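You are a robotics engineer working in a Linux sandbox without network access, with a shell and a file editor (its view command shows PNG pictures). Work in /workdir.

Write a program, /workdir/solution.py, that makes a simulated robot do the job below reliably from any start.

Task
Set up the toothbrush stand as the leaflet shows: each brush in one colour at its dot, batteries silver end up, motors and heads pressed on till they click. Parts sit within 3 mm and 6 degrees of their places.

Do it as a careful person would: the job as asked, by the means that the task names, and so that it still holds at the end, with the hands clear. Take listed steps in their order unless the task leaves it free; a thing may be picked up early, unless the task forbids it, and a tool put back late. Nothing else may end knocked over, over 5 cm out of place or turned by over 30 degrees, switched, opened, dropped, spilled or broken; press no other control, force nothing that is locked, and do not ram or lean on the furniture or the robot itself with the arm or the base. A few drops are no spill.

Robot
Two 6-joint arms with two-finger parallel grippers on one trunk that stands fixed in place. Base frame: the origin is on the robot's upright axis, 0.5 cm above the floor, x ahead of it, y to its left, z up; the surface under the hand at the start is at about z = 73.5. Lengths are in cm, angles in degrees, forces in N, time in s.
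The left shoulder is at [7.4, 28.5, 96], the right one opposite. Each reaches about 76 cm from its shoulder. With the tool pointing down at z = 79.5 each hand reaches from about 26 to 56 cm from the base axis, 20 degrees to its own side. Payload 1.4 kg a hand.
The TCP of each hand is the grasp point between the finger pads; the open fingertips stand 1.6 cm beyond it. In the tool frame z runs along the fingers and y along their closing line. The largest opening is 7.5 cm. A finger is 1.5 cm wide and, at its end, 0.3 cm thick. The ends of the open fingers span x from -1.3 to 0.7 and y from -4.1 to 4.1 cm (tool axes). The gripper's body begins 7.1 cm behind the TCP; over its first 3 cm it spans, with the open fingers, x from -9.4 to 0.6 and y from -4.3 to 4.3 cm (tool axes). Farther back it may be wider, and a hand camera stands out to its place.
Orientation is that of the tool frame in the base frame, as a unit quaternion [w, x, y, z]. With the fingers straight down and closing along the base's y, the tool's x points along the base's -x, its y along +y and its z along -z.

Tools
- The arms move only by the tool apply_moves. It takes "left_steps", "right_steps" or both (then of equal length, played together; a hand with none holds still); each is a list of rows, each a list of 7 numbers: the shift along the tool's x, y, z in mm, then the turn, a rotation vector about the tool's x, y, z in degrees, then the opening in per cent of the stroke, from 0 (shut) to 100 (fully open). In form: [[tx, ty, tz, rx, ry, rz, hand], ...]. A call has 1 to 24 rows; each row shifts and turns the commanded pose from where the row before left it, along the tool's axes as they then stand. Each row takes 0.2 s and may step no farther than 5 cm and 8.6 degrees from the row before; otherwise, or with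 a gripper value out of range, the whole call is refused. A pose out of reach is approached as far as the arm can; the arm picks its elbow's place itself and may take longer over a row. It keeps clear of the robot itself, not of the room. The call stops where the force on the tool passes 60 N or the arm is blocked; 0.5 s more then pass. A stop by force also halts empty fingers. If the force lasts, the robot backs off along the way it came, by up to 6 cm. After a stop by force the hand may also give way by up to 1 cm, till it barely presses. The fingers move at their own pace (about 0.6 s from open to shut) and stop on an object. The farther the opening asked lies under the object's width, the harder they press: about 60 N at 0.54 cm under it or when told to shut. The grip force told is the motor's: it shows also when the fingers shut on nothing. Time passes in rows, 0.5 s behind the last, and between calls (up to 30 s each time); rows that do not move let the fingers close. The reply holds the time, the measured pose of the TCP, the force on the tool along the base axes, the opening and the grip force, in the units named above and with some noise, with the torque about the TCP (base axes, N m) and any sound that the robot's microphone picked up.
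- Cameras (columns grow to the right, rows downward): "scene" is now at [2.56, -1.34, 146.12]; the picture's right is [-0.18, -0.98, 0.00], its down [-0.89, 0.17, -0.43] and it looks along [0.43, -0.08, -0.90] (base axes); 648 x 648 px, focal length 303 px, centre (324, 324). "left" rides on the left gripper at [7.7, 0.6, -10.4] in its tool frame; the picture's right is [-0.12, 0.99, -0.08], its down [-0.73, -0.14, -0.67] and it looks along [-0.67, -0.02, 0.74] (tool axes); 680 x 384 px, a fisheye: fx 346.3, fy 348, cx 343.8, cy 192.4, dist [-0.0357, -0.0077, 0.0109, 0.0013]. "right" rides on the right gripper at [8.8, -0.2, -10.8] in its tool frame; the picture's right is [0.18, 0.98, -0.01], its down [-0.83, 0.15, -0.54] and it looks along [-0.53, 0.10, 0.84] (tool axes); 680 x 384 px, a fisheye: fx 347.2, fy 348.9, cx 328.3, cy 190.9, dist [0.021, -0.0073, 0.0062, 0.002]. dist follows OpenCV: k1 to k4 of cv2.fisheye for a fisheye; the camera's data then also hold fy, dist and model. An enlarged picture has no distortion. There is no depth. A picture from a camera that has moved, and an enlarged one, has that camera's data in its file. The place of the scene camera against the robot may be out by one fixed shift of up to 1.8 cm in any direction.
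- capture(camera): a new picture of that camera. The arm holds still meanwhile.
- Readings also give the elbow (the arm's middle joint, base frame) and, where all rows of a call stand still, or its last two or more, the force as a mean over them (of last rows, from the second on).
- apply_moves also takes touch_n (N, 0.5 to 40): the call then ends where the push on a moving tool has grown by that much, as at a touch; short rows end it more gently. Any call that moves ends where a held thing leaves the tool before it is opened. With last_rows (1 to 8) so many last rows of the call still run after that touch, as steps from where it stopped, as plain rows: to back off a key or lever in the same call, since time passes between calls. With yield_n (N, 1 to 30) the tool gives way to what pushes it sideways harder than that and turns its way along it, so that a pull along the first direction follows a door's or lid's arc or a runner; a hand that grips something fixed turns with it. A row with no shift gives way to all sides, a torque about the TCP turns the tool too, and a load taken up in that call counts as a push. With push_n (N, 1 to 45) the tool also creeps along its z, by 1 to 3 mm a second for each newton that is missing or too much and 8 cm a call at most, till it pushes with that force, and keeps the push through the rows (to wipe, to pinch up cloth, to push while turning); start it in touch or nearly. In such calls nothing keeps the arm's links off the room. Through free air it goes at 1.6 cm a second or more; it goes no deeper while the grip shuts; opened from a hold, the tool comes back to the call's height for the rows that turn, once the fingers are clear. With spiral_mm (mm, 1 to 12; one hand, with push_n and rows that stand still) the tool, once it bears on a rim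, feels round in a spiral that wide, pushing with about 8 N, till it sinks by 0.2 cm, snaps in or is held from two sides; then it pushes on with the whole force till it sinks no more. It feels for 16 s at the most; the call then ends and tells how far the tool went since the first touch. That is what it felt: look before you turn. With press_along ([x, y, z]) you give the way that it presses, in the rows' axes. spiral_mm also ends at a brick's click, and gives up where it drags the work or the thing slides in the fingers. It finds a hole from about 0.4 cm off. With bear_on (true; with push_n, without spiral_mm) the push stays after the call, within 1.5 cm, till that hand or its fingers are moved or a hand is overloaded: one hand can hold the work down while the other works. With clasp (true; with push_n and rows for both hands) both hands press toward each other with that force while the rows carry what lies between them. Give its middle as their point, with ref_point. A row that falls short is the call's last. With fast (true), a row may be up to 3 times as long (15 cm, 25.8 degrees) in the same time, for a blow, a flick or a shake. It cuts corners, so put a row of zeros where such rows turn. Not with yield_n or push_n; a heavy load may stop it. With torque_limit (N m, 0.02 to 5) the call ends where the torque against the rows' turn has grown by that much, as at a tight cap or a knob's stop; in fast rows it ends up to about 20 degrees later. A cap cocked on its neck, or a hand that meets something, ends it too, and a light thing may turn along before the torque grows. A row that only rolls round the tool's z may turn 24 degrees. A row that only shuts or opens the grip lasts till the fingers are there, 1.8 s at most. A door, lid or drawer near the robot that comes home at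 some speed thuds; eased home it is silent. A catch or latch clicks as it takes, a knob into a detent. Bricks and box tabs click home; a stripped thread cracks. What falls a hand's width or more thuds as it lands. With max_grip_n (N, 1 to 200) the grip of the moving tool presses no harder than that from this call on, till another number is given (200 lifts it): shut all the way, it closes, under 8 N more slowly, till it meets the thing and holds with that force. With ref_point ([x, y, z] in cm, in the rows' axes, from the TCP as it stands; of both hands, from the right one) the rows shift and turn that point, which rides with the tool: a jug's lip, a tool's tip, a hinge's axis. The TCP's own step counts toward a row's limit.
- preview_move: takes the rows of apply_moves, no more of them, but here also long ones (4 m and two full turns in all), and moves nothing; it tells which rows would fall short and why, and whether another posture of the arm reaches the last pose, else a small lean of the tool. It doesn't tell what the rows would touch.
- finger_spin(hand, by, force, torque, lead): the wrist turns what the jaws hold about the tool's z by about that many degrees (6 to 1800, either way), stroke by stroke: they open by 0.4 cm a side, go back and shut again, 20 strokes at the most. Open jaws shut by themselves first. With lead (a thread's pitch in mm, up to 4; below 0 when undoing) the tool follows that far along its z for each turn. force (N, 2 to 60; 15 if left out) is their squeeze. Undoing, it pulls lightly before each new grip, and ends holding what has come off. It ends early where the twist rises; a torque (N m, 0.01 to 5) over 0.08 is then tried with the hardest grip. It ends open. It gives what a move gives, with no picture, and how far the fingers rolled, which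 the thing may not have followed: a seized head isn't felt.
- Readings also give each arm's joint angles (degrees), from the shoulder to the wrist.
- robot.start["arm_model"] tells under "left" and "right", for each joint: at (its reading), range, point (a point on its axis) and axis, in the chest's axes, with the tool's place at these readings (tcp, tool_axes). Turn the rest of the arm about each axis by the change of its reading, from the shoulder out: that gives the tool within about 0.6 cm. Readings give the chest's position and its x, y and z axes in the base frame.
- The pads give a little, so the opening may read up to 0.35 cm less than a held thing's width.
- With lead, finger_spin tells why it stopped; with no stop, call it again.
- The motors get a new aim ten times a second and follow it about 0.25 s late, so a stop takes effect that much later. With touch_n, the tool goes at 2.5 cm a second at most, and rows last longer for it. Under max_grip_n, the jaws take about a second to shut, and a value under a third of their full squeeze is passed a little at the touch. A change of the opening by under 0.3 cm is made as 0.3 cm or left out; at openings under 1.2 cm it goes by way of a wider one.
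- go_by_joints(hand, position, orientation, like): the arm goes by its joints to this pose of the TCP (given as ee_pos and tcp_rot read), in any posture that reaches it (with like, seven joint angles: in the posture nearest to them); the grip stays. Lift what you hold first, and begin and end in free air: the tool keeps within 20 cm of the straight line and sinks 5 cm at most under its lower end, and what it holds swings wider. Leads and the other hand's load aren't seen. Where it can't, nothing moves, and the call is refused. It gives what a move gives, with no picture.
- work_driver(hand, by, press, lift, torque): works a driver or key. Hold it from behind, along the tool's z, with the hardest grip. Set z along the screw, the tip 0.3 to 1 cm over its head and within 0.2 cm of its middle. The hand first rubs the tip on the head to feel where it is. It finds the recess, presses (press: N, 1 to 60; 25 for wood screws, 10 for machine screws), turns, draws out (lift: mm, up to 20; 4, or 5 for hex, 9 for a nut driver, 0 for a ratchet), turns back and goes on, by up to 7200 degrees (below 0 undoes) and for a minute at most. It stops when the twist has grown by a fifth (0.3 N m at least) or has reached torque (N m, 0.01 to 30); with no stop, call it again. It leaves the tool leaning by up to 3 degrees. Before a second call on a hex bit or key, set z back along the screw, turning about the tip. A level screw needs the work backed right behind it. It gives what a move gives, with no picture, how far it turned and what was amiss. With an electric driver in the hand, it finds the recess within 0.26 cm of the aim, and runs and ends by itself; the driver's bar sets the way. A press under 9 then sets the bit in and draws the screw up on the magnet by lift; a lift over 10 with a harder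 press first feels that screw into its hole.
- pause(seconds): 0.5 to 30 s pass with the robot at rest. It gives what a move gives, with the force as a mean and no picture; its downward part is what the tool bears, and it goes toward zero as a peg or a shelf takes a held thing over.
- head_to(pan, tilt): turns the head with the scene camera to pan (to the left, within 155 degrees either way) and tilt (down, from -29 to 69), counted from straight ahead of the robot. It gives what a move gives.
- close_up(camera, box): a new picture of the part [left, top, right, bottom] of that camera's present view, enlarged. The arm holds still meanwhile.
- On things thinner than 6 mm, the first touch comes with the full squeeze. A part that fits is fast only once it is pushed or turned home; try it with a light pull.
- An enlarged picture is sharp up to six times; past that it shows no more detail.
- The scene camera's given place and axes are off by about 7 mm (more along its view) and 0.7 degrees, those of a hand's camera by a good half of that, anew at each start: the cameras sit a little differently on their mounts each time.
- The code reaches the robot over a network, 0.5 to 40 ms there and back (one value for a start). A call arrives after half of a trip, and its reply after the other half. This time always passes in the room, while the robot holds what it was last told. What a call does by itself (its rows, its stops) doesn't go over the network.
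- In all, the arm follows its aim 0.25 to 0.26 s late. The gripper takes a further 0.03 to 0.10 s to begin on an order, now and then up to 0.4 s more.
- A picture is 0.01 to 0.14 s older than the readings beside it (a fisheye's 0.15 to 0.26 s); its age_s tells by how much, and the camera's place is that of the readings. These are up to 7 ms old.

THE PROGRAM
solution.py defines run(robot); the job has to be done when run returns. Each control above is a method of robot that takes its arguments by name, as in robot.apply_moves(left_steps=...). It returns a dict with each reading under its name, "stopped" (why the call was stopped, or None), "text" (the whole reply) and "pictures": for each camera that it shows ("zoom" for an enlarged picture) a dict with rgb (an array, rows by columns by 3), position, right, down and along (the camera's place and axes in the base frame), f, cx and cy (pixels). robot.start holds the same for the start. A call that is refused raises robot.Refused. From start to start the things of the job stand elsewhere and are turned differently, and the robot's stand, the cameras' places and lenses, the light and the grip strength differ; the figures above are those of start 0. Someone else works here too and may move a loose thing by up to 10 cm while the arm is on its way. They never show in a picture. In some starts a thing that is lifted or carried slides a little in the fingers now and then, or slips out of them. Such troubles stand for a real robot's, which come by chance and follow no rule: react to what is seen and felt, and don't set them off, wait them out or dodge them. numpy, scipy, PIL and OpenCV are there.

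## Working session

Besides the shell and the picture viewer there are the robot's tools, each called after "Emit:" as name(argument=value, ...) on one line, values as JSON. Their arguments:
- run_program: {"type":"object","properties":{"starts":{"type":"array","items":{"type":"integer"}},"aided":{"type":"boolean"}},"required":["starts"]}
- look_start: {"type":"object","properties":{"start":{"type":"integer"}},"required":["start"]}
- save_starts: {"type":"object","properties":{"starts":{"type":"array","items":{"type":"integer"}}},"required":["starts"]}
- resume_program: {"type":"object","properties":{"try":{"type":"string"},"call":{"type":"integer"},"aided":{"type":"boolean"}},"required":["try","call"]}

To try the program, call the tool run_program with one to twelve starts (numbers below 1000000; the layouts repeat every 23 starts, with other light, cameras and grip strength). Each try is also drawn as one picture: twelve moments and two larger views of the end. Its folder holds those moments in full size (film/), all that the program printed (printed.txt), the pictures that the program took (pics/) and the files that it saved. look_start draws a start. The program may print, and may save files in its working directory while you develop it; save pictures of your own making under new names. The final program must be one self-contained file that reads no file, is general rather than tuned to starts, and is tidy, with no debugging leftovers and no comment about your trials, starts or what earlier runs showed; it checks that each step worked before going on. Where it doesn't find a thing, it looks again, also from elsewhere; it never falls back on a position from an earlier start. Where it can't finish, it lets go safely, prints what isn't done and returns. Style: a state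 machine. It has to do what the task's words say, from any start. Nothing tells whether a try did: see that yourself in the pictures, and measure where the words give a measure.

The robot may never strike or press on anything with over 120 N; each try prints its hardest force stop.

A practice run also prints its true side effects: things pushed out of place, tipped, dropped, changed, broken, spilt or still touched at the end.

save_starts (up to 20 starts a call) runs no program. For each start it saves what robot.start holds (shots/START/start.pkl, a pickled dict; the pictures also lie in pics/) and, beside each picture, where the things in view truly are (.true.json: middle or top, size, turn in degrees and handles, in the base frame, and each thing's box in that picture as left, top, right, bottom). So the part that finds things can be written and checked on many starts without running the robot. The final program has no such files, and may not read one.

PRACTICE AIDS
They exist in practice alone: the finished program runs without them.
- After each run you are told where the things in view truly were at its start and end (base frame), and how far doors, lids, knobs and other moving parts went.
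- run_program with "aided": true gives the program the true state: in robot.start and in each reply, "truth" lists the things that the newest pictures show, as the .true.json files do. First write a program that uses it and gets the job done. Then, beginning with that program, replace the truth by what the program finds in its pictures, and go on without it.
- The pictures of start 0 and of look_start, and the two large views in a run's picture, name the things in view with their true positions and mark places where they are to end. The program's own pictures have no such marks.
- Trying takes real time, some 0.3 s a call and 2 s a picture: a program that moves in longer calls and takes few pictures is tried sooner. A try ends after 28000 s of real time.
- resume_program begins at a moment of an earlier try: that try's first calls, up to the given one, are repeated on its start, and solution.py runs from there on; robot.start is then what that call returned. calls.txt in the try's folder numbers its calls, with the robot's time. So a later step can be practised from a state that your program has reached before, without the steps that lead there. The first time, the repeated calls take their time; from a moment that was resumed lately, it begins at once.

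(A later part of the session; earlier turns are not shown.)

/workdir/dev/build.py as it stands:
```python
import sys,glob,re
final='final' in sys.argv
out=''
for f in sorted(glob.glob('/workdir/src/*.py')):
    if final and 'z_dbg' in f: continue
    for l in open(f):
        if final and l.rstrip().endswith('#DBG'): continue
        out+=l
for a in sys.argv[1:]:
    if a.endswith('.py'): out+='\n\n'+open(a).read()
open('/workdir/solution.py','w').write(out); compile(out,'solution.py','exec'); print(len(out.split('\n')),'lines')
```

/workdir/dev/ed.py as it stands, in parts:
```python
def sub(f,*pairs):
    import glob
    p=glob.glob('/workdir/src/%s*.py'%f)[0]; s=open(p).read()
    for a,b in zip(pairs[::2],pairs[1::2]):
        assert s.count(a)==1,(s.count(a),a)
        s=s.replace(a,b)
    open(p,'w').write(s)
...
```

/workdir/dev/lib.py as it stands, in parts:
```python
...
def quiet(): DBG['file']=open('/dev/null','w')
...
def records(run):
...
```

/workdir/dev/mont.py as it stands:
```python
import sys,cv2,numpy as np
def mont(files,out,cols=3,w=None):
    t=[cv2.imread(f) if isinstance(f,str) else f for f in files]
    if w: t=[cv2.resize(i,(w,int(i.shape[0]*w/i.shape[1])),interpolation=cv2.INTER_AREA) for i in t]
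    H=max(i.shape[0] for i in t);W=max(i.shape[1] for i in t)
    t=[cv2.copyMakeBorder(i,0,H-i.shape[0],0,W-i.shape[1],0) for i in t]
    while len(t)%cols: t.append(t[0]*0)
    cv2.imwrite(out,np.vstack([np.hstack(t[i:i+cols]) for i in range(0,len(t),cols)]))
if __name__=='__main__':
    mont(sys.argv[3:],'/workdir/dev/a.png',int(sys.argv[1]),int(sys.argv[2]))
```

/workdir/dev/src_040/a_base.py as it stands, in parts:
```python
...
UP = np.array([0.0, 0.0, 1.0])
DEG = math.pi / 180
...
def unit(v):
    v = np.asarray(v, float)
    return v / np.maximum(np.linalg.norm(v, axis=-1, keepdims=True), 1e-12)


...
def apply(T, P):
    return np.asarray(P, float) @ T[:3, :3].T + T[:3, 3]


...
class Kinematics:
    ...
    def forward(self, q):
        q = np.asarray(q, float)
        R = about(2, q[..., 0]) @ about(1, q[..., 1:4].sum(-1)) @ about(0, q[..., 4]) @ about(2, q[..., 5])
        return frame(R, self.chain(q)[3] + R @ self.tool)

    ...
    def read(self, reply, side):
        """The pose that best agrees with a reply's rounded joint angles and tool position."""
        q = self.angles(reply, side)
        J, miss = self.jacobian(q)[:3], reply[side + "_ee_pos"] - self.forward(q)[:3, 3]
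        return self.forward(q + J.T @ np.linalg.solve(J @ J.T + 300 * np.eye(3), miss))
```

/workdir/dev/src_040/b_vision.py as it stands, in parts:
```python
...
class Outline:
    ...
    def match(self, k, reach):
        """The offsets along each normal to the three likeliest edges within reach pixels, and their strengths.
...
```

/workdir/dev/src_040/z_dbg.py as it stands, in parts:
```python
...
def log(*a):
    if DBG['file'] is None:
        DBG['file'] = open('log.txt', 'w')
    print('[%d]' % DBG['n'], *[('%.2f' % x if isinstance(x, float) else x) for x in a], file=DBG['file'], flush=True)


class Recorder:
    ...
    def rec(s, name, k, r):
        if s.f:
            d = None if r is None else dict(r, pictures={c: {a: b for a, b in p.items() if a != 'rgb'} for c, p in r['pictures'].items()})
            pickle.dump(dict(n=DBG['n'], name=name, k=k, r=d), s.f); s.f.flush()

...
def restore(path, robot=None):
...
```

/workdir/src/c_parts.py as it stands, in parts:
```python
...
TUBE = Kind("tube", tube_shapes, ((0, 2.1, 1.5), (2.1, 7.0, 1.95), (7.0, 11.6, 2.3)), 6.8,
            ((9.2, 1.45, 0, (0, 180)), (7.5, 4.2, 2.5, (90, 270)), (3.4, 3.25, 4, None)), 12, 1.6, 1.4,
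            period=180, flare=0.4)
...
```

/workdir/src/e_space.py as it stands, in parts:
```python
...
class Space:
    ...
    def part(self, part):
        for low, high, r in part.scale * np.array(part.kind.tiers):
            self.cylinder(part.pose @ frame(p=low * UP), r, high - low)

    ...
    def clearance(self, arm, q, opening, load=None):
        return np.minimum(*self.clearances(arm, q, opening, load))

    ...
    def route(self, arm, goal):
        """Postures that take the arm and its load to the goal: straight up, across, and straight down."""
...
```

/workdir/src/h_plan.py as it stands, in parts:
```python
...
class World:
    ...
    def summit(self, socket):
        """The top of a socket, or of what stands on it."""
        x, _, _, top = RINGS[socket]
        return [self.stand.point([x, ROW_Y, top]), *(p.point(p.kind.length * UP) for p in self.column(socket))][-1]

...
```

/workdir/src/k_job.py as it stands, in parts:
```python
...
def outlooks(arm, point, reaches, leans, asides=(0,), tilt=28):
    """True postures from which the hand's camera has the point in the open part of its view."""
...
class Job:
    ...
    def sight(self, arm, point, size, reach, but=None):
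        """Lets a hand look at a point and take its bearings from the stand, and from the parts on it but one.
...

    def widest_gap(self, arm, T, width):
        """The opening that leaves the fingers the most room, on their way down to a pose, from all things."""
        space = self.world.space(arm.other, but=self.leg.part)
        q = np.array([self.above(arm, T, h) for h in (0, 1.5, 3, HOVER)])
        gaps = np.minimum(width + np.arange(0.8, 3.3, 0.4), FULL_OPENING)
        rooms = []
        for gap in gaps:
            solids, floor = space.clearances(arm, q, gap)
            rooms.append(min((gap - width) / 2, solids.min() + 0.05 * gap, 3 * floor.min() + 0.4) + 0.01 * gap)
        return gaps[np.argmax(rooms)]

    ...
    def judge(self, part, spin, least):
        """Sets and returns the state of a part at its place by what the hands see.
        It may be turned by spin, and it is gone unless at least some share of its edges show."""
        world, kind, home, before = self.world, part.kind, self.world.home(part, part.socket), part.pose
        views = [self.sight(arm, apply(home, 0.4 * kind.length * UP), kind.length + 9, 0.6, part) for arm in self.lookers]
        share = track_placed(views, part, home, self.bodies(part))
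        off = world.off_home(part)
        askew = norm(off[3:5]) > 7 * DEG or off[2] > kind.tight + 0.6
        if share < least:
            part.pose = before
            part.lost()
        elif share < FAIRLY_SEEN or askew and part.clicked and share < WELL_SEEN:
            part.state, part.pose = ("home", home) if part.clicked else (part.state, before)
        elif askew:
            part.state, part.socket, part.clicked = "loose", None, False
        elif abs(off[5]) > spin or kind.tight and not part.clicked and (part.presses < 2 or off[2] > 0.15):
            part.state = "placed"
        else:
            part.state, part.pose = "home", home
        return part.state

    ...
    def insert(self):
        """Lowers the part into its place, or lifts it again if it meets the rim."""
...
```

```bash
cd /workdir && cat > dev/y.py <<'EOF'
def debug_run(robot):
    L=[]
    with open('/workdir/runs/044_start1032/rec.pkl','rb') as f:
        while True:
            try: L.append(pickle.load(f))
            except EOFError: break
    E={e['n']:e for e in L}
    def rep(r): print([(t['centre'],t['yaw'],t['tilt']) for t in r['truth'] if 'tube' in t['name']],r['stopped'],r['right_ee_pos'],r['right_opening'],r['right_grip_force'])
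    rep(robot.apply_moves(**dict(E[859]['k'],max_grip_n=30)))
    for n in (860,861,862): rep(getattr(robot,E[n]['name'])(**{k:v for k,v in E[n]['k'].items() if k!='max_grip_n'}))
EOF
python3 - <<'EOF'
exec(open('/workdir/dev/lib.py').read())
for e in records('/workdir/runs/044_start1032'):
    if 858<=e['n']<=862: print(e['n'],{k:(v if not k.endswith('steps') else (len(v),v[-1])) for k,v in e['k'].items()},e['r']['right_grip_force'])
EOF
sed -n 857,864p runs/044_start1032/calls.txt | cut -c1-100; python3 dev/build.py dev/y.py; cat src/d_arm.py | sed -n 95,350p
```

```text
858 {'right_steps': (2, [0.0, 0.0, 0.0, 0.0, 0.0, 0.0, 31.083994485185276])} 0.0
859 {'right_steps': (2, [0.0, 0.0, 0.0, 0.0, 0.0, 0.0, 0.0]), 'max_grip_n': 12} 7.7
860 {'right_steps': (5, [-0.4328178745090838, -0.043156187735728935, -2.599378838323645, 8.208353707439825e-05, -0.0002483339609045498, -1.5843603977755234e-05, 0.0])} 7.4
861 {'right_steps': (24, [-5.24790423338672, 12.603567992364475, -1.884035343067012, -1.3494344506234182, -0.7169981780539921, -5.733519153442125, 0.0])} 8.4
862 {'right_steps': (19, [0.0, 0.0, 0.0, 0.0, 0.0, 0.0, 0.0])} 44.5
857 1302.3 s apply_moves
858 1303.5 s apply_moves
859 1305.0 s apply_moves
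860 1306.5 s apply_moves
861 1312.0 s apply_moves
862 1315.1 s apply_moves
863 1315.8 s go_by_joints
864 1316.5 s go_by_joints
3076 lines
        return self.model(self.joints, self.slack) @ self.local

    @property
    def posture(self):
        return self.kin.inverse(self.pose)[0]

    @property
    def opening(self):
        return self.reply[self.side + "_opening"]

    @property
    def empty(self):
        return self.opening < 0.15

    @property
    def bulk(self):
        """The opening that the hand needs room for, and the points of its load in the tool's axes."""
        return (self.opening, apply(self.hold, self.held.skin())) if self.held else (max(self.gap, self.opening), None)

    @property
    def heard_click(self):
        return bool(self.heard & CLICKS)

    @property
    def force(self):
        return np.array(self.reply.get(self.side + "_mean force", self.reply[self.side + "_wrist_force"]))

    # Moves.

    def note(self, reply):
        """Takes in a move's reply. Where the robot cut the move short, its aim is no longer the one that was sent."""
        self.reply, self.reading = reply, self.kin.read(reply, self.side)
        self.heard.update(re.findall(r"\w+", " ".join(re.findall(r"^heard:(.*)", reply["text"], re.M))))
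        if self.held:
            self.held.pose = self.pose @ self.hold
        if reply["stopped"]:
            for arm in (self, self.other):
                arm.reading = arm.aim = arm.kin.read(reply, arm.side)
                arm.adrift = True
            raise Trouble(reply["stopped"])
        pressed = -self.kin.jacobian(self.joints)[:3].T @ self.force / STIFFNESS * (self.force[2] > 8)
        pressed = np.clip(self.strain, np.minimum(pressed, 0), np.maximum(pressed, 0))
        astray = (np.abs(self.strain - pressed) > np.radians([5, 6, 7, 7, 7, 7]) + 0.006 * max(self.force[2], 0)).any()
        if "out of reach" in reply["text"] or astray:
            log('astray', self.strain / DEG, pressed / DEG, self.force)  #DBG
            self.aim, self.adrift = self.kin.forward(self.joints + pressed), True
            raise Trouble("the arm fell short")

    def play(self, aims, still=2, **options):
        """Aims the motors at each set of joints in turn, a row apiece, and then rests for some rows."""
        rows, aim, hand = [], self.aim, 100 * self.gap / FULL_OPENING
        for q in aims:
            goal = self.kin.forward(np.clip(q, self.ends[0] + [0, 0, 2 * DEG, 0, 0, 0], self.ends[1]))
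            d = difference(goal, aim)
            for left in range(max(1, math.ceil(max(norm(d[:3]) / 4.9, norm(d[3:]) / (8.5 * DEG)))), 0, -1):
                step = inv(aim) @ between(aim, goal, 1 / left)
                rows.append([*(step[:3, 3] * 10), *(rotvec(step[:3, :3]) / DEG), hand])
                aim = aim @ step
            aim = goal
        rows += [[0, 0, 0, 0, 0, 0, hand]] * still
        for i in range(0, len(rows), 24):
            for row in np.array(rows[i:i + 24]):
                self.aim = self.aim @ frame(rot(row[3:6] * DEG), row[:3] / 10)
            steps = {self.side + "_steps": np.array(rows[i:i + 24], float).tolist()}
            self.note(self.robot.apply_moves(**steps, **options))

    def give(self, q, point):
        """How far the aim has to run ahead of each joint, for each newton that a point of the tool presses down with."""
        return -self.kin.jacobian(q, point)[2] / STIFFNESS

    def lead(self, way):
        """How far the aim has to run ahead of joints that turn this way, to overcome their friction."""
        return np.where(way > 0, self.lag[1], self.lag[0])

    def learn_lag(self, travel):
        """Takes the lag of the joints that have just come far enough to show it."""
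        for j in np.flatnonzero(np.abs(travel) > 1.2 * DEG):
            lag = self.lag[int(travel[j] > 0)]
            bounds = sorted(np.sign(travel[j]) * FRICTION[j] * np.array([-0.3, 2.2]))
            lag[j] += 0.4 * (np.clip(self.strain[j], *bounds) - lag[j])

    def follow(self, postures, pace=1.0, still=2, **options):
        """Goes through true postures, easing in and out, with the aim running ahead of the friction.
        There may be a pace for the way to each of them."""
        pace = np.repeat(np.broadcast_to(pace, len(postures)), 8)[1:]
        bends = np.vstack([self.joints, self.joints_for(self.kin.forward(np.array(postures)))])
        path = np.vstack([np.linspace(a, b, 8) for a, b in zip(bends, bends[1:])])
        T = self.kin.forward(path)
        shift = np.linalg.norm(np.diff(T[:, :3, 3], axis=0), axis=1)
        turn = np.linalg.norm(np.diff(T[:, :3, :3], axis=0), axis=(1, 2)) / math.sqrt(2)
        effort = np.r_[0, np.cumsum(np.maximum(shift / 3.5, turn / (7 * DEG)) / pace + 1e-9)]
        count = math.ceil(effort[-1] + 2.4)
        speed = np.minimum(np.minimum(np.arange(1, count + 1) / 2.5, np.arange(count, 0, -1) / 4.5), 1)
        ticks = np.r_[0, np.cumsum(speed)] / speed.sum() * effort[-1]
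        q = np.stack([np.interp(ticks, effort, path[:, j]) for j in range(6)], 1)
        q[1:] = self.kin.bent(q[1:], (7 + 11 * pace.max() ** 2) * DEG)
        aims, ahead, run = [], self.strain, np.zeros(6)
        for before, after in zip(q, q[1:]):
            step = after - before
            run = np.where(step * run < 0, step, run + step)
            ahead = np.where(np.abs(run) > 0.08 * DEG, self.lead(run), ahead)
            aims.append(after + ahead)
        self.slack = np.where(np.abs(run) > 0.3 * DEG, np.sign(run), self.slack)
        self.play(aims, still, **options)
        if still > 2:
            self.learn_lag(run)

    def line(self, T, pace=1.0, still=2, **options):
        start = self.pose
        count = math.ceil(norm(T[:3, 3] - start[:3, 3]) / 1.5 + 1e-6)
        poses = np.array([between(start, T, (i + 1) / count) for i in range(count)])
        self.follow(self.kin.inverse(poses)[0], pace, still, **options)

    def pulse(self, steps):
        """Turns joints by small steps. A joint that is eased along sticks and jumps; a short pulse moves it finely."""
        start, ways = self.joints, ((steps > 0).astype(int), range(6))
        rest = start + self.lag.mean(0)
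        kick = np.sign(steps) * (self.breakaway[ways] + np.minimum(np.abs(steps), 0.6 * DEG))
        self.play([rest + steps + kick, rest + steps], 0)
        got = self.joints - start
        short = np.clip(np.sign(steps) * (steps - got), -0.3 * DEG, 0.3 * DEG)
        self.breakaway[ways] = np.clip(self.breakaway[ways] + 0.8 * short, 0.3 * DEG, 2.8 * DEG)
        self.slack = np.where(np.abs(got) > 0.15 * DEG, np.sign(got), self.slack)
        if not steps[2] and 0.25 * DEG < abs(got[2]):       # the elbow has crept, so its aim is off centre
            self.lag[:, 2] -= np.sign(got[2]) * 0.25 * DEG

    def landing(self, point, target):
        """For a point of the tool that a turn of the shoulder takes to the target's height: that turn,
        by how much the point then misses the target, and how each joint moves its landing place."""
        at = apply(self.pose, point)
        J = self.kin.jacobian(self.posture, at)[:3]
        turn = (target[2] - at[2]) / J[2, 1]
        return turn, (at + turn * J[:, 1] - target)[:2], J[:2] - np.outer(J[:2, 1], J[2] / J[2, 1])

    def poise(self, point, target, within):
        """Trims the arm until the shoulder alone would take a point of the tool onto the target."""
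        for attempt in range(8):
            _, miss, effect = self.landing(point, target)
            if norm(miss) < within and (attempt or np.abs(self.strain - self.lag.mean(0)).max() < 0.5 * DEG):
                break
            used, steps = [3 if norm(effect[:, 3]) > 8 else 2, 4], np.zeros(6)
            steps[used] = np.clip(np.linalg.lstsq(effect[:, used], -miss, rcond=0.05)[0], -1.2 * DEG, 1.2 * DEG)
            self.pulse(steps * (np.abs(steps) * np.linalg.norm(effect, axis=0) > 0.5 * within))
        log('poise', attempt, used if attempt else '', self.landing(point, target)[1], apply(self.pose, point)[2] - target[2], 'fold', (self.joints[2] - self.kin.bend) / DEG)  #DBG

    def dip(self, point, target, within=0.2):
        """Takes a point of the tool to the target's height by the shoulder alone, which makes for a true arc.
        Tells whether it got there."""
        def short():
            return abs(apply(self.pose, point)[2] - target[2])

        for _ in range(4):
            if short() < within:
                break
            turn, shoulder = np.clip(self.landing(point, target)[0], -6 * DEG, 6 * DEG), np.eye(6)[1]
            lead = max(self.lead(turn)[1], self.strain[1], key=lambda ahead: ahead * turn)
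            start, before = self.joints, short()
            rest = start + np.where(shoulder, lead, self.lag.mean(0))
            self.slack = np.where(shoulder, np.sign(turn), self.slack)
            self.play([rest + s * turn * shoulder for s in np.linspace(0, 1, 2 + int(abs(turn) / (0.5 * DEG)))], 1)
            log('dipped', apply(self.pose, point) - target, self.strain[1] / DEG, (self.joints - start)[1:4] / DEG)  #DBG
            if abs(self.joints[1] - start[1]) > 0.25 * DEG and abs(short() - before) < 0.05:
                break   # the point bears on something, and the wrist gives way
        return short() < within

    def grip(self, gap, squeeze=None):
        """Opens or shuts the fingers to a gap in cm."""
        self.gap = float(np.clip(gap, 0, FULL_OPENING))
        q = self.joints  #DBG
        self.play([], 2, **({} if squeeze is None else {"max_grip_n": squeeze}))
        if np.abs(self.joints - q).max() > 0.1 * DEG: log('creep', gap, (self.joints - q) / DEG, self.strain / DEG)  #DBG

    def anchor(self):
        """Gives the robot the aim outright, so that the rows from here on start from a known pose."""
        if self.kin.angles(self.reply, self.side)[2] < self.kin.bend:   # the elbow has gone over to the wrong side
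            self.aim = self.kin.forward(self.kin.bent(self.joints, 26 * DEG))
        x, y, z, w = Rotation.from_matrix(self.aim[:3, :3]).as_quat().tolist()
        try:
            self.note(self.robot.go_by_joints(hand=self.side, position=self.aim[:3, 3].tolist(), orientation=[w, x, y, z],
                                              like=self.kin.as_read(self.kin.inverse(self.aim)[0])))
            self.adrift = False
        except self.robot.Refused:
            log('anchor refused')  #DBG
            self.adrift = True

    # Pictures.

    def sees(self, T, point):
        """Whether a point lies inside the camera's picture, for any number of poses of the tool."""
        view = View(self.lens, self.mount_fix @ self.mount)
        return view.inside(view.project((inv(T) @ np.r_[point, 1])[..., :3]), 6)

    def look(self, point=None, size=None):
        """The camera's whole view, or an enlarged one that spans size (cm) around the point that matters."""
        if size is None:
            picture = self.robot.capture(camera=self.side)["pictures"][self.side]
            self.reading = camera_pose(picture) @ inv(self.mount)
        else:
            whole = View(self.lens, self.pose @ self.mount_fix @ self.mount)
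            half = int(np.clip(size / 2 / whole.pixel_size(point), 56, whole.size.min() / 2))
            u, v = np.clip(whole.project(point), half, whole.size - half).astype(int).tolist()
            box = [u - half, v - half, u + half, v + half]
            picture = self.robot.close_up(camera=self.side, box=box)["pictures"]["zoom"]
        snap(self, picture)  #DBG
        return HandView(picture, self, point)

    def body(self, pose=None):
        """The arm as a camera sees it."""
        pose = self.pose if pose is None else pose
        q = self.kin.inverse(pose)[0]
        shoulder, elbow, pitch, wrist = self.kin.chain(q)
        ends = [(self.kin.base - 5 * UP, shoulder, 6), (shoulder, elbow, 5), (elbow, pitch, 5),
                (pitch, apply(pose, [-4.4, 0, -12]), 4), (wrist, self.yaw_motor(q), 4.2)]
        links = [rod(apply(inv(pose), a), apply(inv(pose), b), r) for a, b, r in ends]
        return Body(finger_shapes(self.opening) + palm_shapes(self.opening) + links, pose)

    def yaw_motor(self, q):
        return self.kin.chain(q)[3] - 6.0 * (about(2, q[..., 0]) @ about(1, q[..., 1:4].sum(-1)))[..., 0]

    def balls(self, q, opening, load=None):
        """Centres (n, m, 3) and radii (m) of balls that fill the arm in true postures q, with a load's points."""
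        hand = np.vstack([hand_balls(opening), np.r_[self.mount[:3, 3] + [0.5, 0, -0.9], 2.1]])
        if load is not None:
            hand = np.vstack([hand, np.c_[load, np.zeros(len(load))]])
        shoulder, elbow, pitch, _ = self.kin.chain(q)
        links = [self.yaw_motor(q), (shoulder + 2 * elbow) / 3] + [elbow + s * (pitch - elbow) for s in np.linspace(0, 1, 5)]
        centres = np.concatenate([apply_each(self.kin.forward(q), hand[:, :3]), np.stack(links, 1)], 1)
        return centres, np.r_[hand[:, 3], np.full(len(links), 4.3)]


class HandView(View):
    """A picture from a hand, with the state of the arm that took it."""

    def __init__(self, picture, arm, focus=None):
        self.arm, self.joints, self.slack, self.own, self.focus = arm, arm.joints, arm.slack, arm.body(), focus
        self.mount = inv(arm.reading) @ camera_pose(picture)
        super().__init__(picture, arm.pose @ self.in_tool)
        self.robot = [*TRUNK, arm.other.body()]
        self.error = 0.04      # how well (cm) it is placed against the spot on the stand that it looks at
        self.n = DBG['n']  #DBG

    @property
    def in_tool(self):
        return self.arm.mount_fix @ self.mount

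    @property
    def tool(self):
        return self.pose @ inv(self.in_tool)

    @property
    def screens(self):
        self.own.pose = self.tool
        return [self.own, *self.robot]

    def remodel(self):
        self.pose = self.arm.model(self.joints, self.slack) @ self.in_tool
```

Emit:
resume_program(try="044_start1032", call=858, aided=true)

```text
start 1032: the program ran to its end; ended at 1316 s after 4 calls; force stops 0; side effects: brushes paste is still touched; picture: runs/045_start1032/film.png
truly, at the start (base frame, cm): toothbrush stand middle [37.9, -3.6, 75.6], turned 69.0 degrees; blue brush handle middle [72.6, 36.9, 77.0], turned -168.0 degrees; battery middle [24.5, -31.6, 76.0], turned 33.0 degrees; red brush handle middle [33.9, 35.9, 77.0], turned -52.0 degrees; battery middle [41.3, -27.8, 76.0], turned -56.0 degrees; green brush handle middle [55.2, 10.0, 77.0], turned 80.0 degrees; battery middle [40.2, -21.7, 76.0], turned -145.0 degrees; yellow rinsing beaker middle [22.6, -21.1, 77.7], turned -119.0 degrees; teal toothpaste tube middle [52.0, -12.0, 79.1], turned 155.0 degrees; blue brush motor middle [60.0, 18.6, 74.9], turned 33.0 degrees; blue brush head middle [54.9, -34.0, 77.4], turned -90.0 degrees; red brush motor middle [39.8, 17.9, 74.9], turned -88.0 degrees; red brush head middle [54.9, -38.2, 77.4], turned -90.0 degrees; green brush motor middle [42.1, 27.8, 74.9], turned 134.0 degrees; green brush head middle [55.0, -29.9, 77.4], turned -90.0 degrees; spares holder middle [52.3, -34.0, 74.7], turned -90.0 degrees
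truly, at the end (base frame, cm): toothbrush stand middle [38.1, -3.9, 75.6], turned 70.0 degrees; blue brush handle middle [36.4, -7.7, 78.5], turned 133.0 degrees; red brush handle middle [38.3, -2.8, 78.5], turned -102.0 degrees; battery middle [38.3, -2.7, 80.7], turned -57.0 degrees; green brush handle middle [40.0, 2.2, 78.5], turned 81.0 degrees; battery middle [36.4, -7.7, 80.7], turned -122.0 degrees; yellow rinsing beaker middle [22.6, -21.1, 77.7], turned -119.0 degrees; teal toothpaste tube middle [28.1, 1.7, 82.2], turned -91.0 degrees; blue brush motor middle [36.4, -7.7, 84.2], turned -13.0 degrees; blue brush head middle [36.5, -7.8, 89.0], turned 70.0 degrees; red brush motor middle [38.3, -2.8, 84.2], turned 107.0 degrees; red brush head middle [38.4, -2.8, 89.0], turned 70.0 degrees; green brush motor middle [40.0, 2.2, 84.2], turned 35.0 degrees; green brush head middle [40.1, 2.2, 89.0], turned 71.0 degrees; spares holder middle [51.8, -34.0, 74.7], turned -90.0 degrees
[([52.0, -12.0, 79.1], 155.0, 0)] None [51.42, -11.36, 82.37] 1.2 23.0
[([51.8, -12.0, 81.2], 155.0, 1)] None [51.22, -11.44, 84.67] 1.18 28.3
[([36.6, 4.1, 104.7], -115.0, 15)] None [35.89, 3.56, 108.25] 1.18 28.3
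[([28.1, 1.7, 82.2], -91.0, 0)] None [27.95, 2.3, 85.68] 1.18 28.6
```

```bash
cd /workdir && cat dev/ed.py && cat > dev/p34.py <<'EOF'
import sys; sys.path.insert(0,'/workdir/dev')
from ed import *
sub('c_', "(3.4, 3.25, 4, None)), 12, 1.6, 1.4,", "(3.4, 3.25, 4, None)), 22, 1.6, 1.4,")
sub('k_', '''    def widest_gap(self, arm, T, width):
''', '''    def overlook(self, part):
        """Has one of the hands that look see a part on the stand from above, which shows best how it is turned."""
        top = self.world.summit(part.socket)
        for arm in self.lookers:
            q = np.vstack([arm.posture, outlooks(arm, top, (17, 22, 28), range(-30, 31, 10), (-15, 0, 15))])
            steep = unit((arm.kin.forward(q) @ arm.mount)[:, :3, 3] - top)[:, 2] > math.sin(60 * DEG)
            q = q[steep & (self.world.space(arm.other).clearance(arm, q, arm.gap) > 2.5)]
            if steep[0]:
                return
            if self.travel(arm, q[np.argsort(np.abs(q - arm.posture).sum(1))]):
                self.sight(arm, top - 6 * UP, 30, 1.5, part)
                return

    def widest_gap(self, arm, T, width):
''', '''        views = [self.sight(arm, apply(home, 0.4''', '''        if kind is TUBE and part.state != "missing":
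            self.overlook(part)
        views = [self.sight(arm, apply(home, 0.4''')
EOF
python3 dev/p34.py && python3 dev/build.py && cat > dev/t109.py <<'EOF'
exec(open('/workdir/dev/lib.py').read())
quiet()
for run in sorted(glob.glob('/workdir/runs/038_*')+glob.glob('/workdir/runs/04[034]_*')):
    for l in open(run+'/log.txt'):
        m=re.match(r'\[(\d+)\] == CHECK tube',l)
        if not m: continue
        job=restore(run+'/ck/ck_%s.pkl'%m[1]); part=job.leg.part
        if job.leg.socket is None or job.state.name!='CHECK': continue
        out=[]
        def travel(arm,goals,space=None):
            space=job.world.space(arm.other)
            for i,g in enumerate(goals[:6]):
                p=space.route(arm,g)
                if p is not None:
                    out.append((arm is job.leg.arm,len(goals),i,len(p),np.degrees(g-arm.posture).round(),round(math.degrees(g[2]-arm.kin.bend)))); return True
            out.append((arm is job.leg.arm,len(goals),'none')); return False
        job.travel=travel; job.sight=lambda *a: None
        t=time.time(); job.overlook(part); print(run[-13:],m[1],out,'%.1f'%(time.time()-t))
EOF
python3 dev/t109.py
```

```text
def sub(f,*pairs):
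    import glob
    p=glob.glob('/workdir/src/%s*.py'%f)[0]; s=open(p).read()
    for a,b in zip(pairs[::2],pairs[1::2]):
        assert s.count(a)==1,(s.count(a),a)
        s=s.replace(a,b)
    open(p,'w').write(s)
def block(f,start,end,new):
    import glob
    p=glob.glob('/workdir/src/%s*.py'%f)[0]; s=open(p).read()
    assert s.count(start)==1,(s.count(start),start)
    a=s.index(start); b=s.index(end,a+len(start)) if end else len(s)
    open(p,'w').write(s[:a]+new+s[b:])
3079 lines
038_start1001 891 [(True, 9, 0, 4, array([ 20.,  -7.,   2.,  22.,  55., -25.]), 45)] 0.0
038_start1003 871 [(True, 19, 0, 14, array([-33., -10.,  -9.,  44., -95.,  56.]), 80)] 0.0
038_start1007 842 [(True, 85, 0, 2, array([ 12.,  14., -28.,  35.,  24.,  -5.]), 78)] 0.0
038_start1009 926 [(True, 65, 0, 3, array([-15.,  -5.,  -9.,  10., -40.,   7.]), 58)] 0.0
038_start1010 815 [] 0.0
038_start1011 945 [] 0.0
038_start1013 809 [(True, 6, 0, 11, array([ -5.,   6.,  -7.,  -3.,  21., 192.]), 24)] 0.0
038_start1014 1147 [(True, 115, 0, 2, array([-17.,  16., -34.,  45., -33.,  -4.]), 87)] 0.0
040_start1012 866 [(True, 117, 0, 2, array([ 17.,  17., -28.,  38.,  27.,  -2.]), 96)] 0.0
040_start1015 972 [] 0.0
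040_start1016 912 [(True, 39, 0, 2, array([ 16.,   4., -13.,  37.,  23., -41.]), 80)] 0.0
040_start1017 1056 [(True, 19, 0, 8, array([   3.,   -2.,  -29.,   88.,  -10., -123.]), 85)] 0.0
040_start1018 918 [(True, 19, 0, 5, array([ 17.,   5., -19.,  23.,  43., -14.]), 49)] 0.0
040_start1019 871 [(True, 20, 0, 11, array([ -4.,   6., -10.,   9.,  -3.,   2.]), 36)] 0.0
040_start1020 864 [(True, 41, 0, 2, array([ 18.,   8., -23.,  26.,  43.,  -2.]), 68)] 0.0
040_start1020 1042 [(True, 67, 0, 18, array([ -4.,  22., -78., 118., -16., -24.]), 68)] 0.0
040_start1020 1071 [] 0.0
040_start1021 850 [(True, 100, 0, 1, array([  9.,  14., -27.,  37.,  17.,  -6.]), 82)] 0.0
043_start1012 874 [(True, 117, 0, 2, array([ 17.,  20., -32.,  42.,  25.,  -3.]), 95)] 0.0
043_start1017 955 [(True, 19, 0, 7, array([   4.,   -1.,  -31.,   89.,   -5., -122.]), 84)] 0.0
043_start1018 983 [] 0.0
043_start1020 971 [(True, 37, 0, 3, array([ 19.,   7., -25.,  30.,  46.,  -0.]), 75)] 0.0
043_start1022 854 [(True, 11, 0, 17, array([-13.,  -1.,   2.,   8.,  -2., 157.]), 68)] 0.0
043_start1024 1076 [] 0.0
043_start1025 881 [(True, 2, 0, 10, array([ -2.,  -1., -24.,  65.,  29., 136.]), 46)] 0.0
044_start1023 878 [] 0.0
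044_start1026 878 [(True, 22, 0, 14, array([-32.,  -9., -11.,  51., -92.,  61.]), 82)] 0.0
044_start1027 1019 [(True, 48, 0, 3, array([ 12.,  15., -38.,  46.,  32.,  -6.]), 55)] 0.0
044_start1027 1049 [(True, 63, 0, 2, array([ 20.,  -1.,  -9.,  32.,  44., -25.]), 81)] 0.0
044_start1027 1133 [] 0.0
044_start1028 936 [(True, 74, 0, 3, array([  8.,  15., -32.,  41.,  17.,   2.]), 73)] 0.0
044_start1029 949 [(True, 41, 0, 4, array([12., -4., -3.,  3., 30.,  5.]), 69)] 0.0
044_start1030 932 [] 0.0
044_start1031 777 [(True, 107, 0, 3, array([17., -6., -7.,  8., 39.,  0.]), 85)] 0.0
044_start1032 1118 [(True, 66, 0, 7, array([ -6.,   0., -42., 105.,  -5., 113.]), 94)] 0.0
```

Emit:
run_program(starts=[1033,1034,1035,1036,1037,1038,1039,1040], aided=true)

```text
start 1033: the program ran to its end; ended at 1428 s after 952 calls; force stops 0; side effects: none; picture: runs/046_start1033/film.png
truly, at the start (base frame, cm): toothbrush stand middle [37.9, -6.5, 76.7], turned -93.0 degrees; blue brush handle middle [50.2, 14.4, 78.1], turned 70.0 degrees; battery middle [57.1, -33.7, 77.1], turned -170.0 degrees; red brush handle middle [56.4, 5.5, 78.1], turned 171.0 degrees; battery middle [62.1, -36.1, 77.1], turned 126.0 degrees; green brush handle middle [51.1, -10.3, 78.1], turned -137.0 degrees; battery middle [47.2, -43.8, 77.1], turned 79.0 degrees; yellow rinsing beaker middle [41.4, -42.0, 78.8], turned -37.0 degrees; teal toothpaste tube middle [31.5, -35.7, 80.2], turned 39.0 degrees; blue brush motor middle [43.0, 21.7, 76.0], turned 161.0 degrees; blue brush head middle [49.2, -28.4, 78.5], turned -112.0 degrees; red brush motor middle [59.0, 25.5, 76.0], turned -3.0 degrees; red brush head middle [52.2, -24.9, 78.5], turned -85.0 degrees; green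 brush motor middle [35.4, 20.3, 76.0], turned 170.0 degrees; green brush head middle [50.5, -36.5, 78.5], turned -88.0 degrees; spares holder middle [47.8, -30.1, 75.7], turned -97.0 degrees
truly, at the end (base frame, cm): toothbrush stand middle [37.9, -6.5, 76.7], turned -93.0 degrees; blue brush handle middle [38.4, -2.2, 79.6], turned 45.0 degrees; red brush handle middle [38.1, -7.7, 79.6], turned 161.0 degrees; green brush handle middle [37.8, -13.1, 79.6], turned -127.0 degrees; yellow rinsing beaker middle [38.7, 4.2, 80.3], turned 39.0 degrees; teal toothpaste tube middle [37.6, -18.1, 81.7], turned -93.0 degrees; blue brush motor middle [38.4, -2.3, 85.5], turned 51.0 degrees; blue brush head middle [38.2, -2.2, 90.4], turned -94.0 degrees; red brush motor middle [38.1, -7.7, 85.5], turned 132.0 degrees; red brush head middle [37.9, -7.6, 90.4], turned -94.0 degrees; green brush motor middle [37.8, -13.1, 85.5], turned 7.0 degrees; green brush head middle [37.7, -13.0, 90.4], turned -94.0 degrees; spares holder middle [47.8, -30.1, 75.7], turned -97.0 degrees
The stand is set up.

start 1034: the program ran to its end; ended at 1601 s after 1032 calls; force stops 0; side effects: none; picture: runs/046_start1034/film.png
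truly, at the start (base frame, cm): toothbrush stand middle [39.5, -10.7, 75.4], turned -82.0 degrees; blue brush handle middle [40.4, 39.7, 76.8], turned -81.0 degrees; battery middle [31.2, -7.0, 75.8], turned -31.0 degrees; red brush handle middle [58.9, -43.6, 76.8], turned -122.0 degrees; battery middle [48.2, -10.8, 75.8], turned -141.0 degrees; green brush handle middle [49.1, -16.6, 76.8], turned -127.0 degrees; battery middle [39.5, -52.0, 75.8], turned -109.0 degrees; yellow rinsing beaker middle [19.9, -30.5, 77.5], turned 157.0 degrees; teal toothpaste tube middle [64.0, 16.5, 78.9], turned 162.0 degrees; blue brush motor middle [55.7, 28.5, 74.6], turned -41.0 degrees; blue brush head middle [39.9, -40.1, 77.2], turned -107.0 degrees; red brush motor middle [55.4, 1.2, 74.6], turned -142.0 degrees; red brush head middle [42.3, -38.0, 77.2], turned -132.0 degrees; green brush motor middle [48.0, 19.8, 74.6], turned -35.0 degrees; green brush head middle [42.6, -44.0, 77.2], turned -111.0 degrees; spares holder middle [40.1, -39.8, 74.4], turned -106.0 degrees
truly, at the end (base frame, cm): toothbrush stand middle [39.5, -10.7, 75.4], turned -82.0 degrees; blue brush handle middle [39.1, -6.5, 78.3], turned -153.0 degrees; red brush handle middle [39.9, -11.9, 78.3], turned -76.0 degrees; green brush handle middle [40.7, -17.2, 78.3], turned -137.0 degrees; yellow rinsing beaker middle [38.2, -0.1, 79.0], turned -65.0 degrees; teal toothpaste tube middle [41.4, -22.4, 80.4], turned -82.0 degrees; blue brush motor middle [39.1, -6.5, 84.3], turned 119.0 degrees; blue brush head middle [39.0, -6.5, 89.2], turned -82.0 degrees; red brush motor middle [39.9, -11.9, 84.3], turned 51.0 degrees; red brush head middle [39.8, -11.9, 89.3], turned -82.0 degrees;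 green brush motor middle [40.7, -17.2, 84.3], turned 42.0 degrees; green brush head middle [40.5, -17.3, 89.2], turned -82.0 degrees; spares holder middle [40.1, -39.8, 74.4], turned -106.0 degrees
grasp: the blue motor isn't where it was
The stand is set up.

start 1035: the program ran to its end; ended at 1472 s after 976 calls; force stops 0; side effects: none; picture: runs/046_start1035/film.png
truly, at the start (base frame, cm): toothbrush stand middle [34.9, -6.0, 75.6], turned -118.0 degrees; blue brush handle middle [47.5, 28.9, 77.1], turned 120.0 degrees; battery middle [38.3, -50.2, 76.0], turned -131.0 degrees; red brush handle middle [42.7, -8.7, 77.1], turned 112.0 degrees; battery middle [18.4, -17.0, 76.0], turned 155.0 degrees; green brush handle middle [52.9, 5.7, 77.1], turned -2.0 degrees; battery middle [47.4, -22.7, 76.0], turned 65.0 degrees; yellow rinsing beaker middle [21.4, -39.5, 77.8], turned -66.0 degrees; teal toothpaste tube middle [43.9, -16.6, 79.3], turned 63.0 degrees; blue brush motor middle [38.6, 14.8, 74.9], turned -135.0 degrees; blue brush head middle [46.2, -37.3, 77.5], turned -124.0 degrees; red brush motor middle [49.2, 15.0, 74.9], turned 119.0 degrees; red brush head middle [44.5, -41.7, 77.5], turned -100.0 degrees; green brush motor middle [54.8, 34.0, 74.9], turned -144.0 degrees; green brush head middle [40.9, -43.4, 77.5], turned -117.0 degrees; spares holder middle [42.3, -39.0, 74.6], turned -120.0 degrees
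truly, at the end (base frame, cm): toothbrush stand middle [34.9, -6.0, 75.6], turned -118.0 degrees; blue brush handle middle [37.2, -2.2, 78.7], turned 70.0 degrees; battery middle [31.8, -12.1, 81.0], turned -88.0 degrees; red brush handle middle [34.4, -7.1, 78.7], turned 103.0 degrees; battery middle [34.5, -7.1, 81.0], turned -62.0 degrees; green brush handle middle [31.8, -12.1, 78.7], turned -43.0 degrees; yellow rinsing beaker middle [40.4, 3.7, 79.4], turned 45.0 degrees; teal toothpaste tube middle [29.2, -16.8, 80.9], turned 60.0 degrees; blue brush motor middle [37.2, -2.2, 84.9], turned -61.0 degrees; blue brush head middle [37.0, -2.1, 90.0], turned -119.0 degrees; red brush motor middle [34.4, -7.1, 84.9], turned 42.0 degrees; red brush head middle [34.3, -7.1, 90.0], turned -120.0 degrees; green brush motor middle [31.8, -12.1, 84.9], turned 40.0 degrees; green brush head middle [31.6, -12.0, 90.0], turned -117.0 degrees; spares holder middle [42.3, -39.0, 74.6], turned -120.0 degrees
inspect: the arm fell short
The stand is set up.

start 1036: the program ran to its end; ended at 1550 s after 1030 calls; force stops 0; side effects: none; picture: runs/046_start1036/film.png
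truly, at the start (base frame, cm): toothbrush stand middle [46.9, 2.2, 76.5], turned -73.0 degrees; blue brush handle middle [38.0, -11.6, 77.9], turned 42.0 degrees; battery middle [32.4, -11.7, 76.9], turned 61.0 degrees; red brush handle middle [25.8, 7.7, 77.9], turned -110.0 degrees; battery middle [54.0, 12.6, 76.9], turned -155.0 degrees; green brush handle middle [69.1, 28.3, 77.9], turned 141.0 degrees; battery middle [55.2, 3.3, 76.9], turned -37.0 degrees; yellow rinsing beaker middle [39.2, -35.6, 78.6], turned 124.0 degrees; teal toothpaste tube middle [65.1, -31.7, 80.0], turned 167.0 degrees; blue brush motor middle [47.7, 24.0, 75.8], turned 129.0 degrees; blue brush head middle [53.6, -16.9, 78.3], turned -59.0 degrees; red brush motor middle [38.1, 27.8, 75.8], turned 83.0 degrees; red brush head middle [56.3, -22.9, 78.3], turned -81.0 degrees; green brush motor middle [43.2, 34.4, 75.8], turned 44.0 degrees; green brush head middle [57.7, -18.1, 78.3], turned -85.0 degrees; spares holder middle [54.0, -20.5, 75.5], turned -74.0 degrees
truly, at the end (base frame, cm): toothbrush stand middle [46.7, 2.2, 76.5], turned -74.0 degrees; blue brush handle middle [45.7, 6.4, 79.4], turned 46.0 degrees; battery middle [48.8, -4.0, 81.6], turned 74.0 degrees; red brush handle middle [47.3, 1.2, 79.4], turned -76.0 degrees; battery middle [45.7, 6.4, 81.6], turned -179.0 degrees; green brush handle middle [48.7, -4.1, 79.4], turned 139.0 degrees; battery middle [47.3, 1.2, 81.6], turned -38.0 degrees; yellow rinsing beaker middle [44.0, 12.6, 80.1], turned 171.0 degrees; teal toothpaste tube middle [50.2, -8.9, 81.5], turned -73.0 degrees; blue brush motor middle [45.7, 6.4, 85.3], turned -101.0 degrees; blue brush head middle [45.6, 6.3, 90.3], turned -72.0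 degrees; red brush motor middle [47.3, 1.2, 85.3], turned 113.0 degrees; red brush head middle [47.1, 1.2, 90.3], turned -74.0 degrees; green brush motor middle [48.7, -4.1, 85.3], turned 105.0 degrees; green brush head middle [48.6, -4.1, 90.3], turned -74.0 degrees; spares holder middle [54.0, -20.5, 75.5], turned -74.0 degrees
The stand is set up.

start 1037: the program ran to its end; ended at 1661 s after 1081 calls; force stops 0; side effects: none; picture: runs/046_start1037/film.png
truly, at the start (base frame, cm): toothbrush stand middle [38.7, 4.9, 75.1], turned 108.0 degrees; blue brush handle middle [37.9, 32.6, 76.5], turned -8.0 degrees; battery middle [59.7, -2.1, 75.5], turned 151.0 degrees; red brush handle middle [29.9, 33.3, 76.5], turned 78.0 degrees; battery middle [55.2, -0.6, 75.5], turned -161.0 degrees; green brush handle middle [56.2, 17.0, 76.5], turned -124.0 degrees; battery middle [65.6, -38.4, 75.5], turned 23.0 degrees; yellow rinsing beaker middle [68.3, -27.3, 77.2], turned 132.0 degrees; teal toothpaste tube middle [32.3, -36.1, 78.6], turned -167.0 degrees; blue brush motor middle [51.9, 37.7, 74.3], turned 97.0 degrees; blue brush head middle [53.3, -30.3, 76.9], turned -54.0 degrees; red brush motor middle [47.1, 24.4, 74.3], turned -3.0 degrees; red brush head middle [52.4, -33.2, 76.9], turned -83.0 degrees; green brush motor middle [43.9, 34.6, 74.3], turned 85.0 degrees; green brush head middle [52.8, -26.3, 76.9], turned -98.0 degrees; spares holder middle [51.8, -29.9, 74.1], turned -83.0 degrees
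truly, at the end (base frame, cm): toothbrush stand middle [38.7, 4.9, 75.1], turned 108.0 degrees; blue brush handle middle [39.7, 0.8, 78.0], turned -59.0 degrees; battery middle [39.7, 0.7, 80.2], turned 166.0 degrees; red brush handle middle [38.0, 5.9, 78.0], turned 69.0 degrees; battery middle [38.1, 5.9, 80.2], turned -156.0 degrees; green brush handle middle [36.3, 11.1, 78.0], turned -105.0 degrees; yellow rinsing beaker middle [41.8, -5.2, 78.7], turned -150.0 degrees; teal toothpaste tube middle [34.7, 16.0, 80.1], turned 109.0 degrees; blue brush motor middle [39.7, 0.8, 83.9], turned 122.0 degrees; blue brush head middle [39.9, 0.9, 88.9], turned 108.0 degrees; red brush motor middle [38.0, 5.9, 83.9], turned 151.0 degrees; red brush head middle [38.2, 6.0, 88.9], turned 109.0 degrees; green brush motor middle [36.3, 11.1, 83.9], turned 163.0 degrees; green brush head middle [36.4, 11.2, 88.9], turned 108.0 degrees; spares holder middle [51.8, -29.9, 74.1], turned -83.0 degrees
The stand is set up.

start 1038: the program ran to its end; ended at 1901 s after 1242 calls; force stops 0; side effects: none; picture: runs/046_start1038/film.png
truly, at the start (base frame, cm): toothbrush stand middle [43.1, 7.9, 76.3], turned 98.0 degrees; blue brush handle middle [62.2, 18.9, 77.7], turned -138.0 degrees; battery middle [51.3, -18.3, 76.7], turned 121.0 degrees; red brush handle middle [46.6, -23.4, 77.7], turned -33.0 degrees; battery middle [68.5, 13.5, 76.7], turned 155.0 degrees; green brush handle middle [48.3, 55.0, 77.7], turned -25.0 degrees; battery middle [52.3, -21.6, 76.7], turned 125.0 degrees; yellow rinsing beaker middle [57.7, 5.6, 78.4], turned 37.0 degrees; teal toothpaste tube middle [41.1, 35.8, 79.9], turned -140.0 degrees; blue brush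 motor middle [57.2, 23.8, 75.5], turned 92.0 degrees; blue brush head middle [66.6, -16.3, 78.1], turned -49.0 degrees; red brush motor middle [53.0, 40.8, 75.5], turned 47.0 degrees; red brush head middle [62.4, -6.7, 78.1], turned -87.0 degrees; green brush motor middle [47.4, 49.3, 75.5], turned -2.0 degrees; green brush head middle [65.7, -11.2, 78.1], turned -73.0 degrees; spares holder middle [64.3, -12.5, 75.3], turned -63.0 degrees
truly, at the end (base frame, cm): toothbrush stand middle [43.1, 7.9, 76.3], turned 98.0 degrees; blue brush handle middle [43.5, 3.5, 79.3], turned -162.0 degrees; red brush handle middle [42.7, 9.0, 79.3], turned 6.0 degrees; battery middle [42.7, 9.1, 81.6], turned 133.0 degrees; green brush handle middle [41.9, 14.5, 79.3], turned -82.0 degrees; yellow rinsing beaker middle [44.5, -3.0, 80.0], turned 62.0 degrees; teal toothpaste tube middle [41.1, 19.8, 81.5], turned -82.0 degrees; blue brush motor middle [43.5, 3.5, 85.4], turned 127.0 degrees; blue brush head middle [43.6, 3.5, 90.5], turned 99.0 degrees; red brush motor middle [42.7, 9.0, 85.4], turned 120.0 degrees; red brush head middle [42.8, 9.1, 90.5], turned 99.0 degrees; green brush motor middle [41.9, 14.5, 85.4], turned 147.0 degrees; green brush head middle [42.0, 14.6, 90.5], turned 98.0 degrees
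truly, parts that move: bathroom door lever turns from 0 (shut) to 40 (open) degrees: -0 at the start, -0 to -0 on the way, -0 at the end
The stand is set up.

start 1039: the program ran to its end; ended at 1572 s after 1053 calls; force stops 0; side effects: none; picture: runs/046_start1039/film.png
truly, at the start (base frame, cm): toothbrush stand middle [31.2, 13.2, 75.0], turned -99.0 degrees; blue brush handle middle [20.5, 41.9, 76.4], turned 134.0 degrees; battery middle [46.4, -5.6, 75.4], turned -179.0 degrees; red brush handle middle [42.1, 38.4, 76.4], turned -39.0 degrees; battery middle [51.9, -2.9, 75.4], turned 155.0 degrees; green brush handle middle [18.9, 35.8, 76.4], turned 157.0 degrees; battery middle [56.2, -13.3, 75.4], turned -108.0 degrees; yellow rinsing beaker middle [34.8, -9.0, 77.1], turned -114.0 degrees; teal toothpaste tube middle [31.7, -29.9, 78.5], turned -8.0 degrees; blue brush motor middle [52.0, 47.9, 74.3], turned 29.0 degrees; blue brush head middle [46.8, -10.0, 76.8], turned -52.0 degrees; red brush motor middle [38.4, 52.7, 74.3], turned 156.0 degrees; red brush head middle [49.9, -13.7, 76.8], turned -81.0 degrees; green brush motor middle [38.6, 32.2, 74.3], turned 13.0 degrees; green brush head middle [51.5, -17.9, 76.8], turned -44.0 degrees; toothbrush leaflet middle [66.6, 20.2, 87.2], turned -93.0 degrees
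truly, at the end (base frame, cm): toothbrush stand middle [31.2, 13.2, 75.0], turned -99.0 degrees; blue brush handle middle [32.1, 17.4, 78.0], turned 123.0 degrees; red brush handle middle [31.2, 12.0, 78.0], turned -48.0 degrees; green brush handle middle [30.4, 6.8, 78.0], turned 68.0 degrees; yellow rinsing beaker middle [33.2, 23.7, 78.6], turned -33.0 degrees; teal toothpaste tube middle [29.7, 1.7, 80.0], turned 81.0 degrees; blue brush motor middle [32.1, 17.4, 83.8], turned 144.0 degrees; blue brush head middle [32.0, 17.4, 88.7], turned -98.0 degrees; red brush motor middle [31.2, 12.0, 83.8], turned -58.0 degrees; red brush head middle [31.1, 12.0, 88.7], turned -98.0 degrees; green brush motor middle [30.4, 6.8, 83.8], turned 141.0 degrees; green brush head middle [30.2, 6.8, 88.7], turned -100.0 degrees; spares holder middle [46.1, -16.3, 74.1], turned -71.0 degrees; toothbrush leaflet middle [66.6, 20.2, 87.2], turned -93.0 degrees
The stand is set up.

start 1040: the program ran to its end; ended at 1517 s after 1001 calls; force stops 0; side effects: none; picture: runs/046_start1040/film.png
truly, at the start (base frame, cm): toothbrush stand middle [37.4, 15.4, 76.7], turned -79.0 degrees; blue brush handle middle [45.6, 31.4, 78.1], turned 75.0 degrees; battery middle [62.9, 4.5, 77.0], turned 29.0 degrees; red brush handle middle [42.8, 46.2, 78.1], turned 12.0 degrees; battery middle [55.0, -1.2, 77.0], turned -133.0 degrees; green brush handle middle [28.1, 43.5, 78.1], turned 129.0 degrees; battery middle [43.4, -5.6, 77.0], turned -119.0 degrees; yellow rinsing beaker middle [53.2, 11.5, 78.7], turned -47.0 degrees; teal toothpaste tube middle [76.7, -14.9, 80.1], turned -72.0 degrees; blue brush motor middle [39.5, 39.3, 76.0], turned -21.0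 degrees; blue brush head middle [66.4, -11.1, 78.4], turned -61.0 degrees; red brush motor middle [58.9, 34.1, 76.0], turned 104.0 degrees; red brush head middle [62.0, -10.7, 78.4], turned -50.0 degrees; green brush motor middle [33.9, 50.4, 76.0], turned -36.0 degrees; green brush head middle [60.7, -3.8, 78.4], turned -63.0 degrees
truly, at the end (base frame, cm): toothbrush stand middle [37.4, 15.4, 76.7], turned -79.0 degrees; blue brush handle middle [36.8, 19.6, 79.5], turned 56.0 degrees; battery middle [38.8, 9.1, 81.7], turned -5.0 degrees; red brush handle middle [37.8, 14.4, 79.5], turned 1.0 degrees; green brush handle middle [38.8, 9.1, 79.5], turned 130.0 degrees; battery middle [36.8, 19.6, 81.7], turned -109.0 degrees; yellow rinsing beaker middle [35.6, 25.7, 80.2], turned 51.0 degrees; teal toothpaste tube middle [39.8, 4.2, 81.6], turned -80.0 degrees; blue brush motor middle [36.8, 19.6, 85.3], turned 146.0 degrees; blue brush head middle [36.7, 19.6, 90.2], turned -79.0 degrees; red brush motor middle [37.8, 14.4, 85.3], turned 158.0 degrees; red brush head middle [37.7, 14.3, 90.1], turned -79.0 degrees; green brush motor middle [38.8, 9.1, 85.3], turned 147.0 degrees; green brush head middle [38.7, 9.1, 90.1], turned -80.0 degrees
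truly, parts that move: bathroom door lever turns from 0 (shut) to 40 (open) degrees: -0 at the start, -0 to -0 on the way, -0 at the end
The stand is set up.
```

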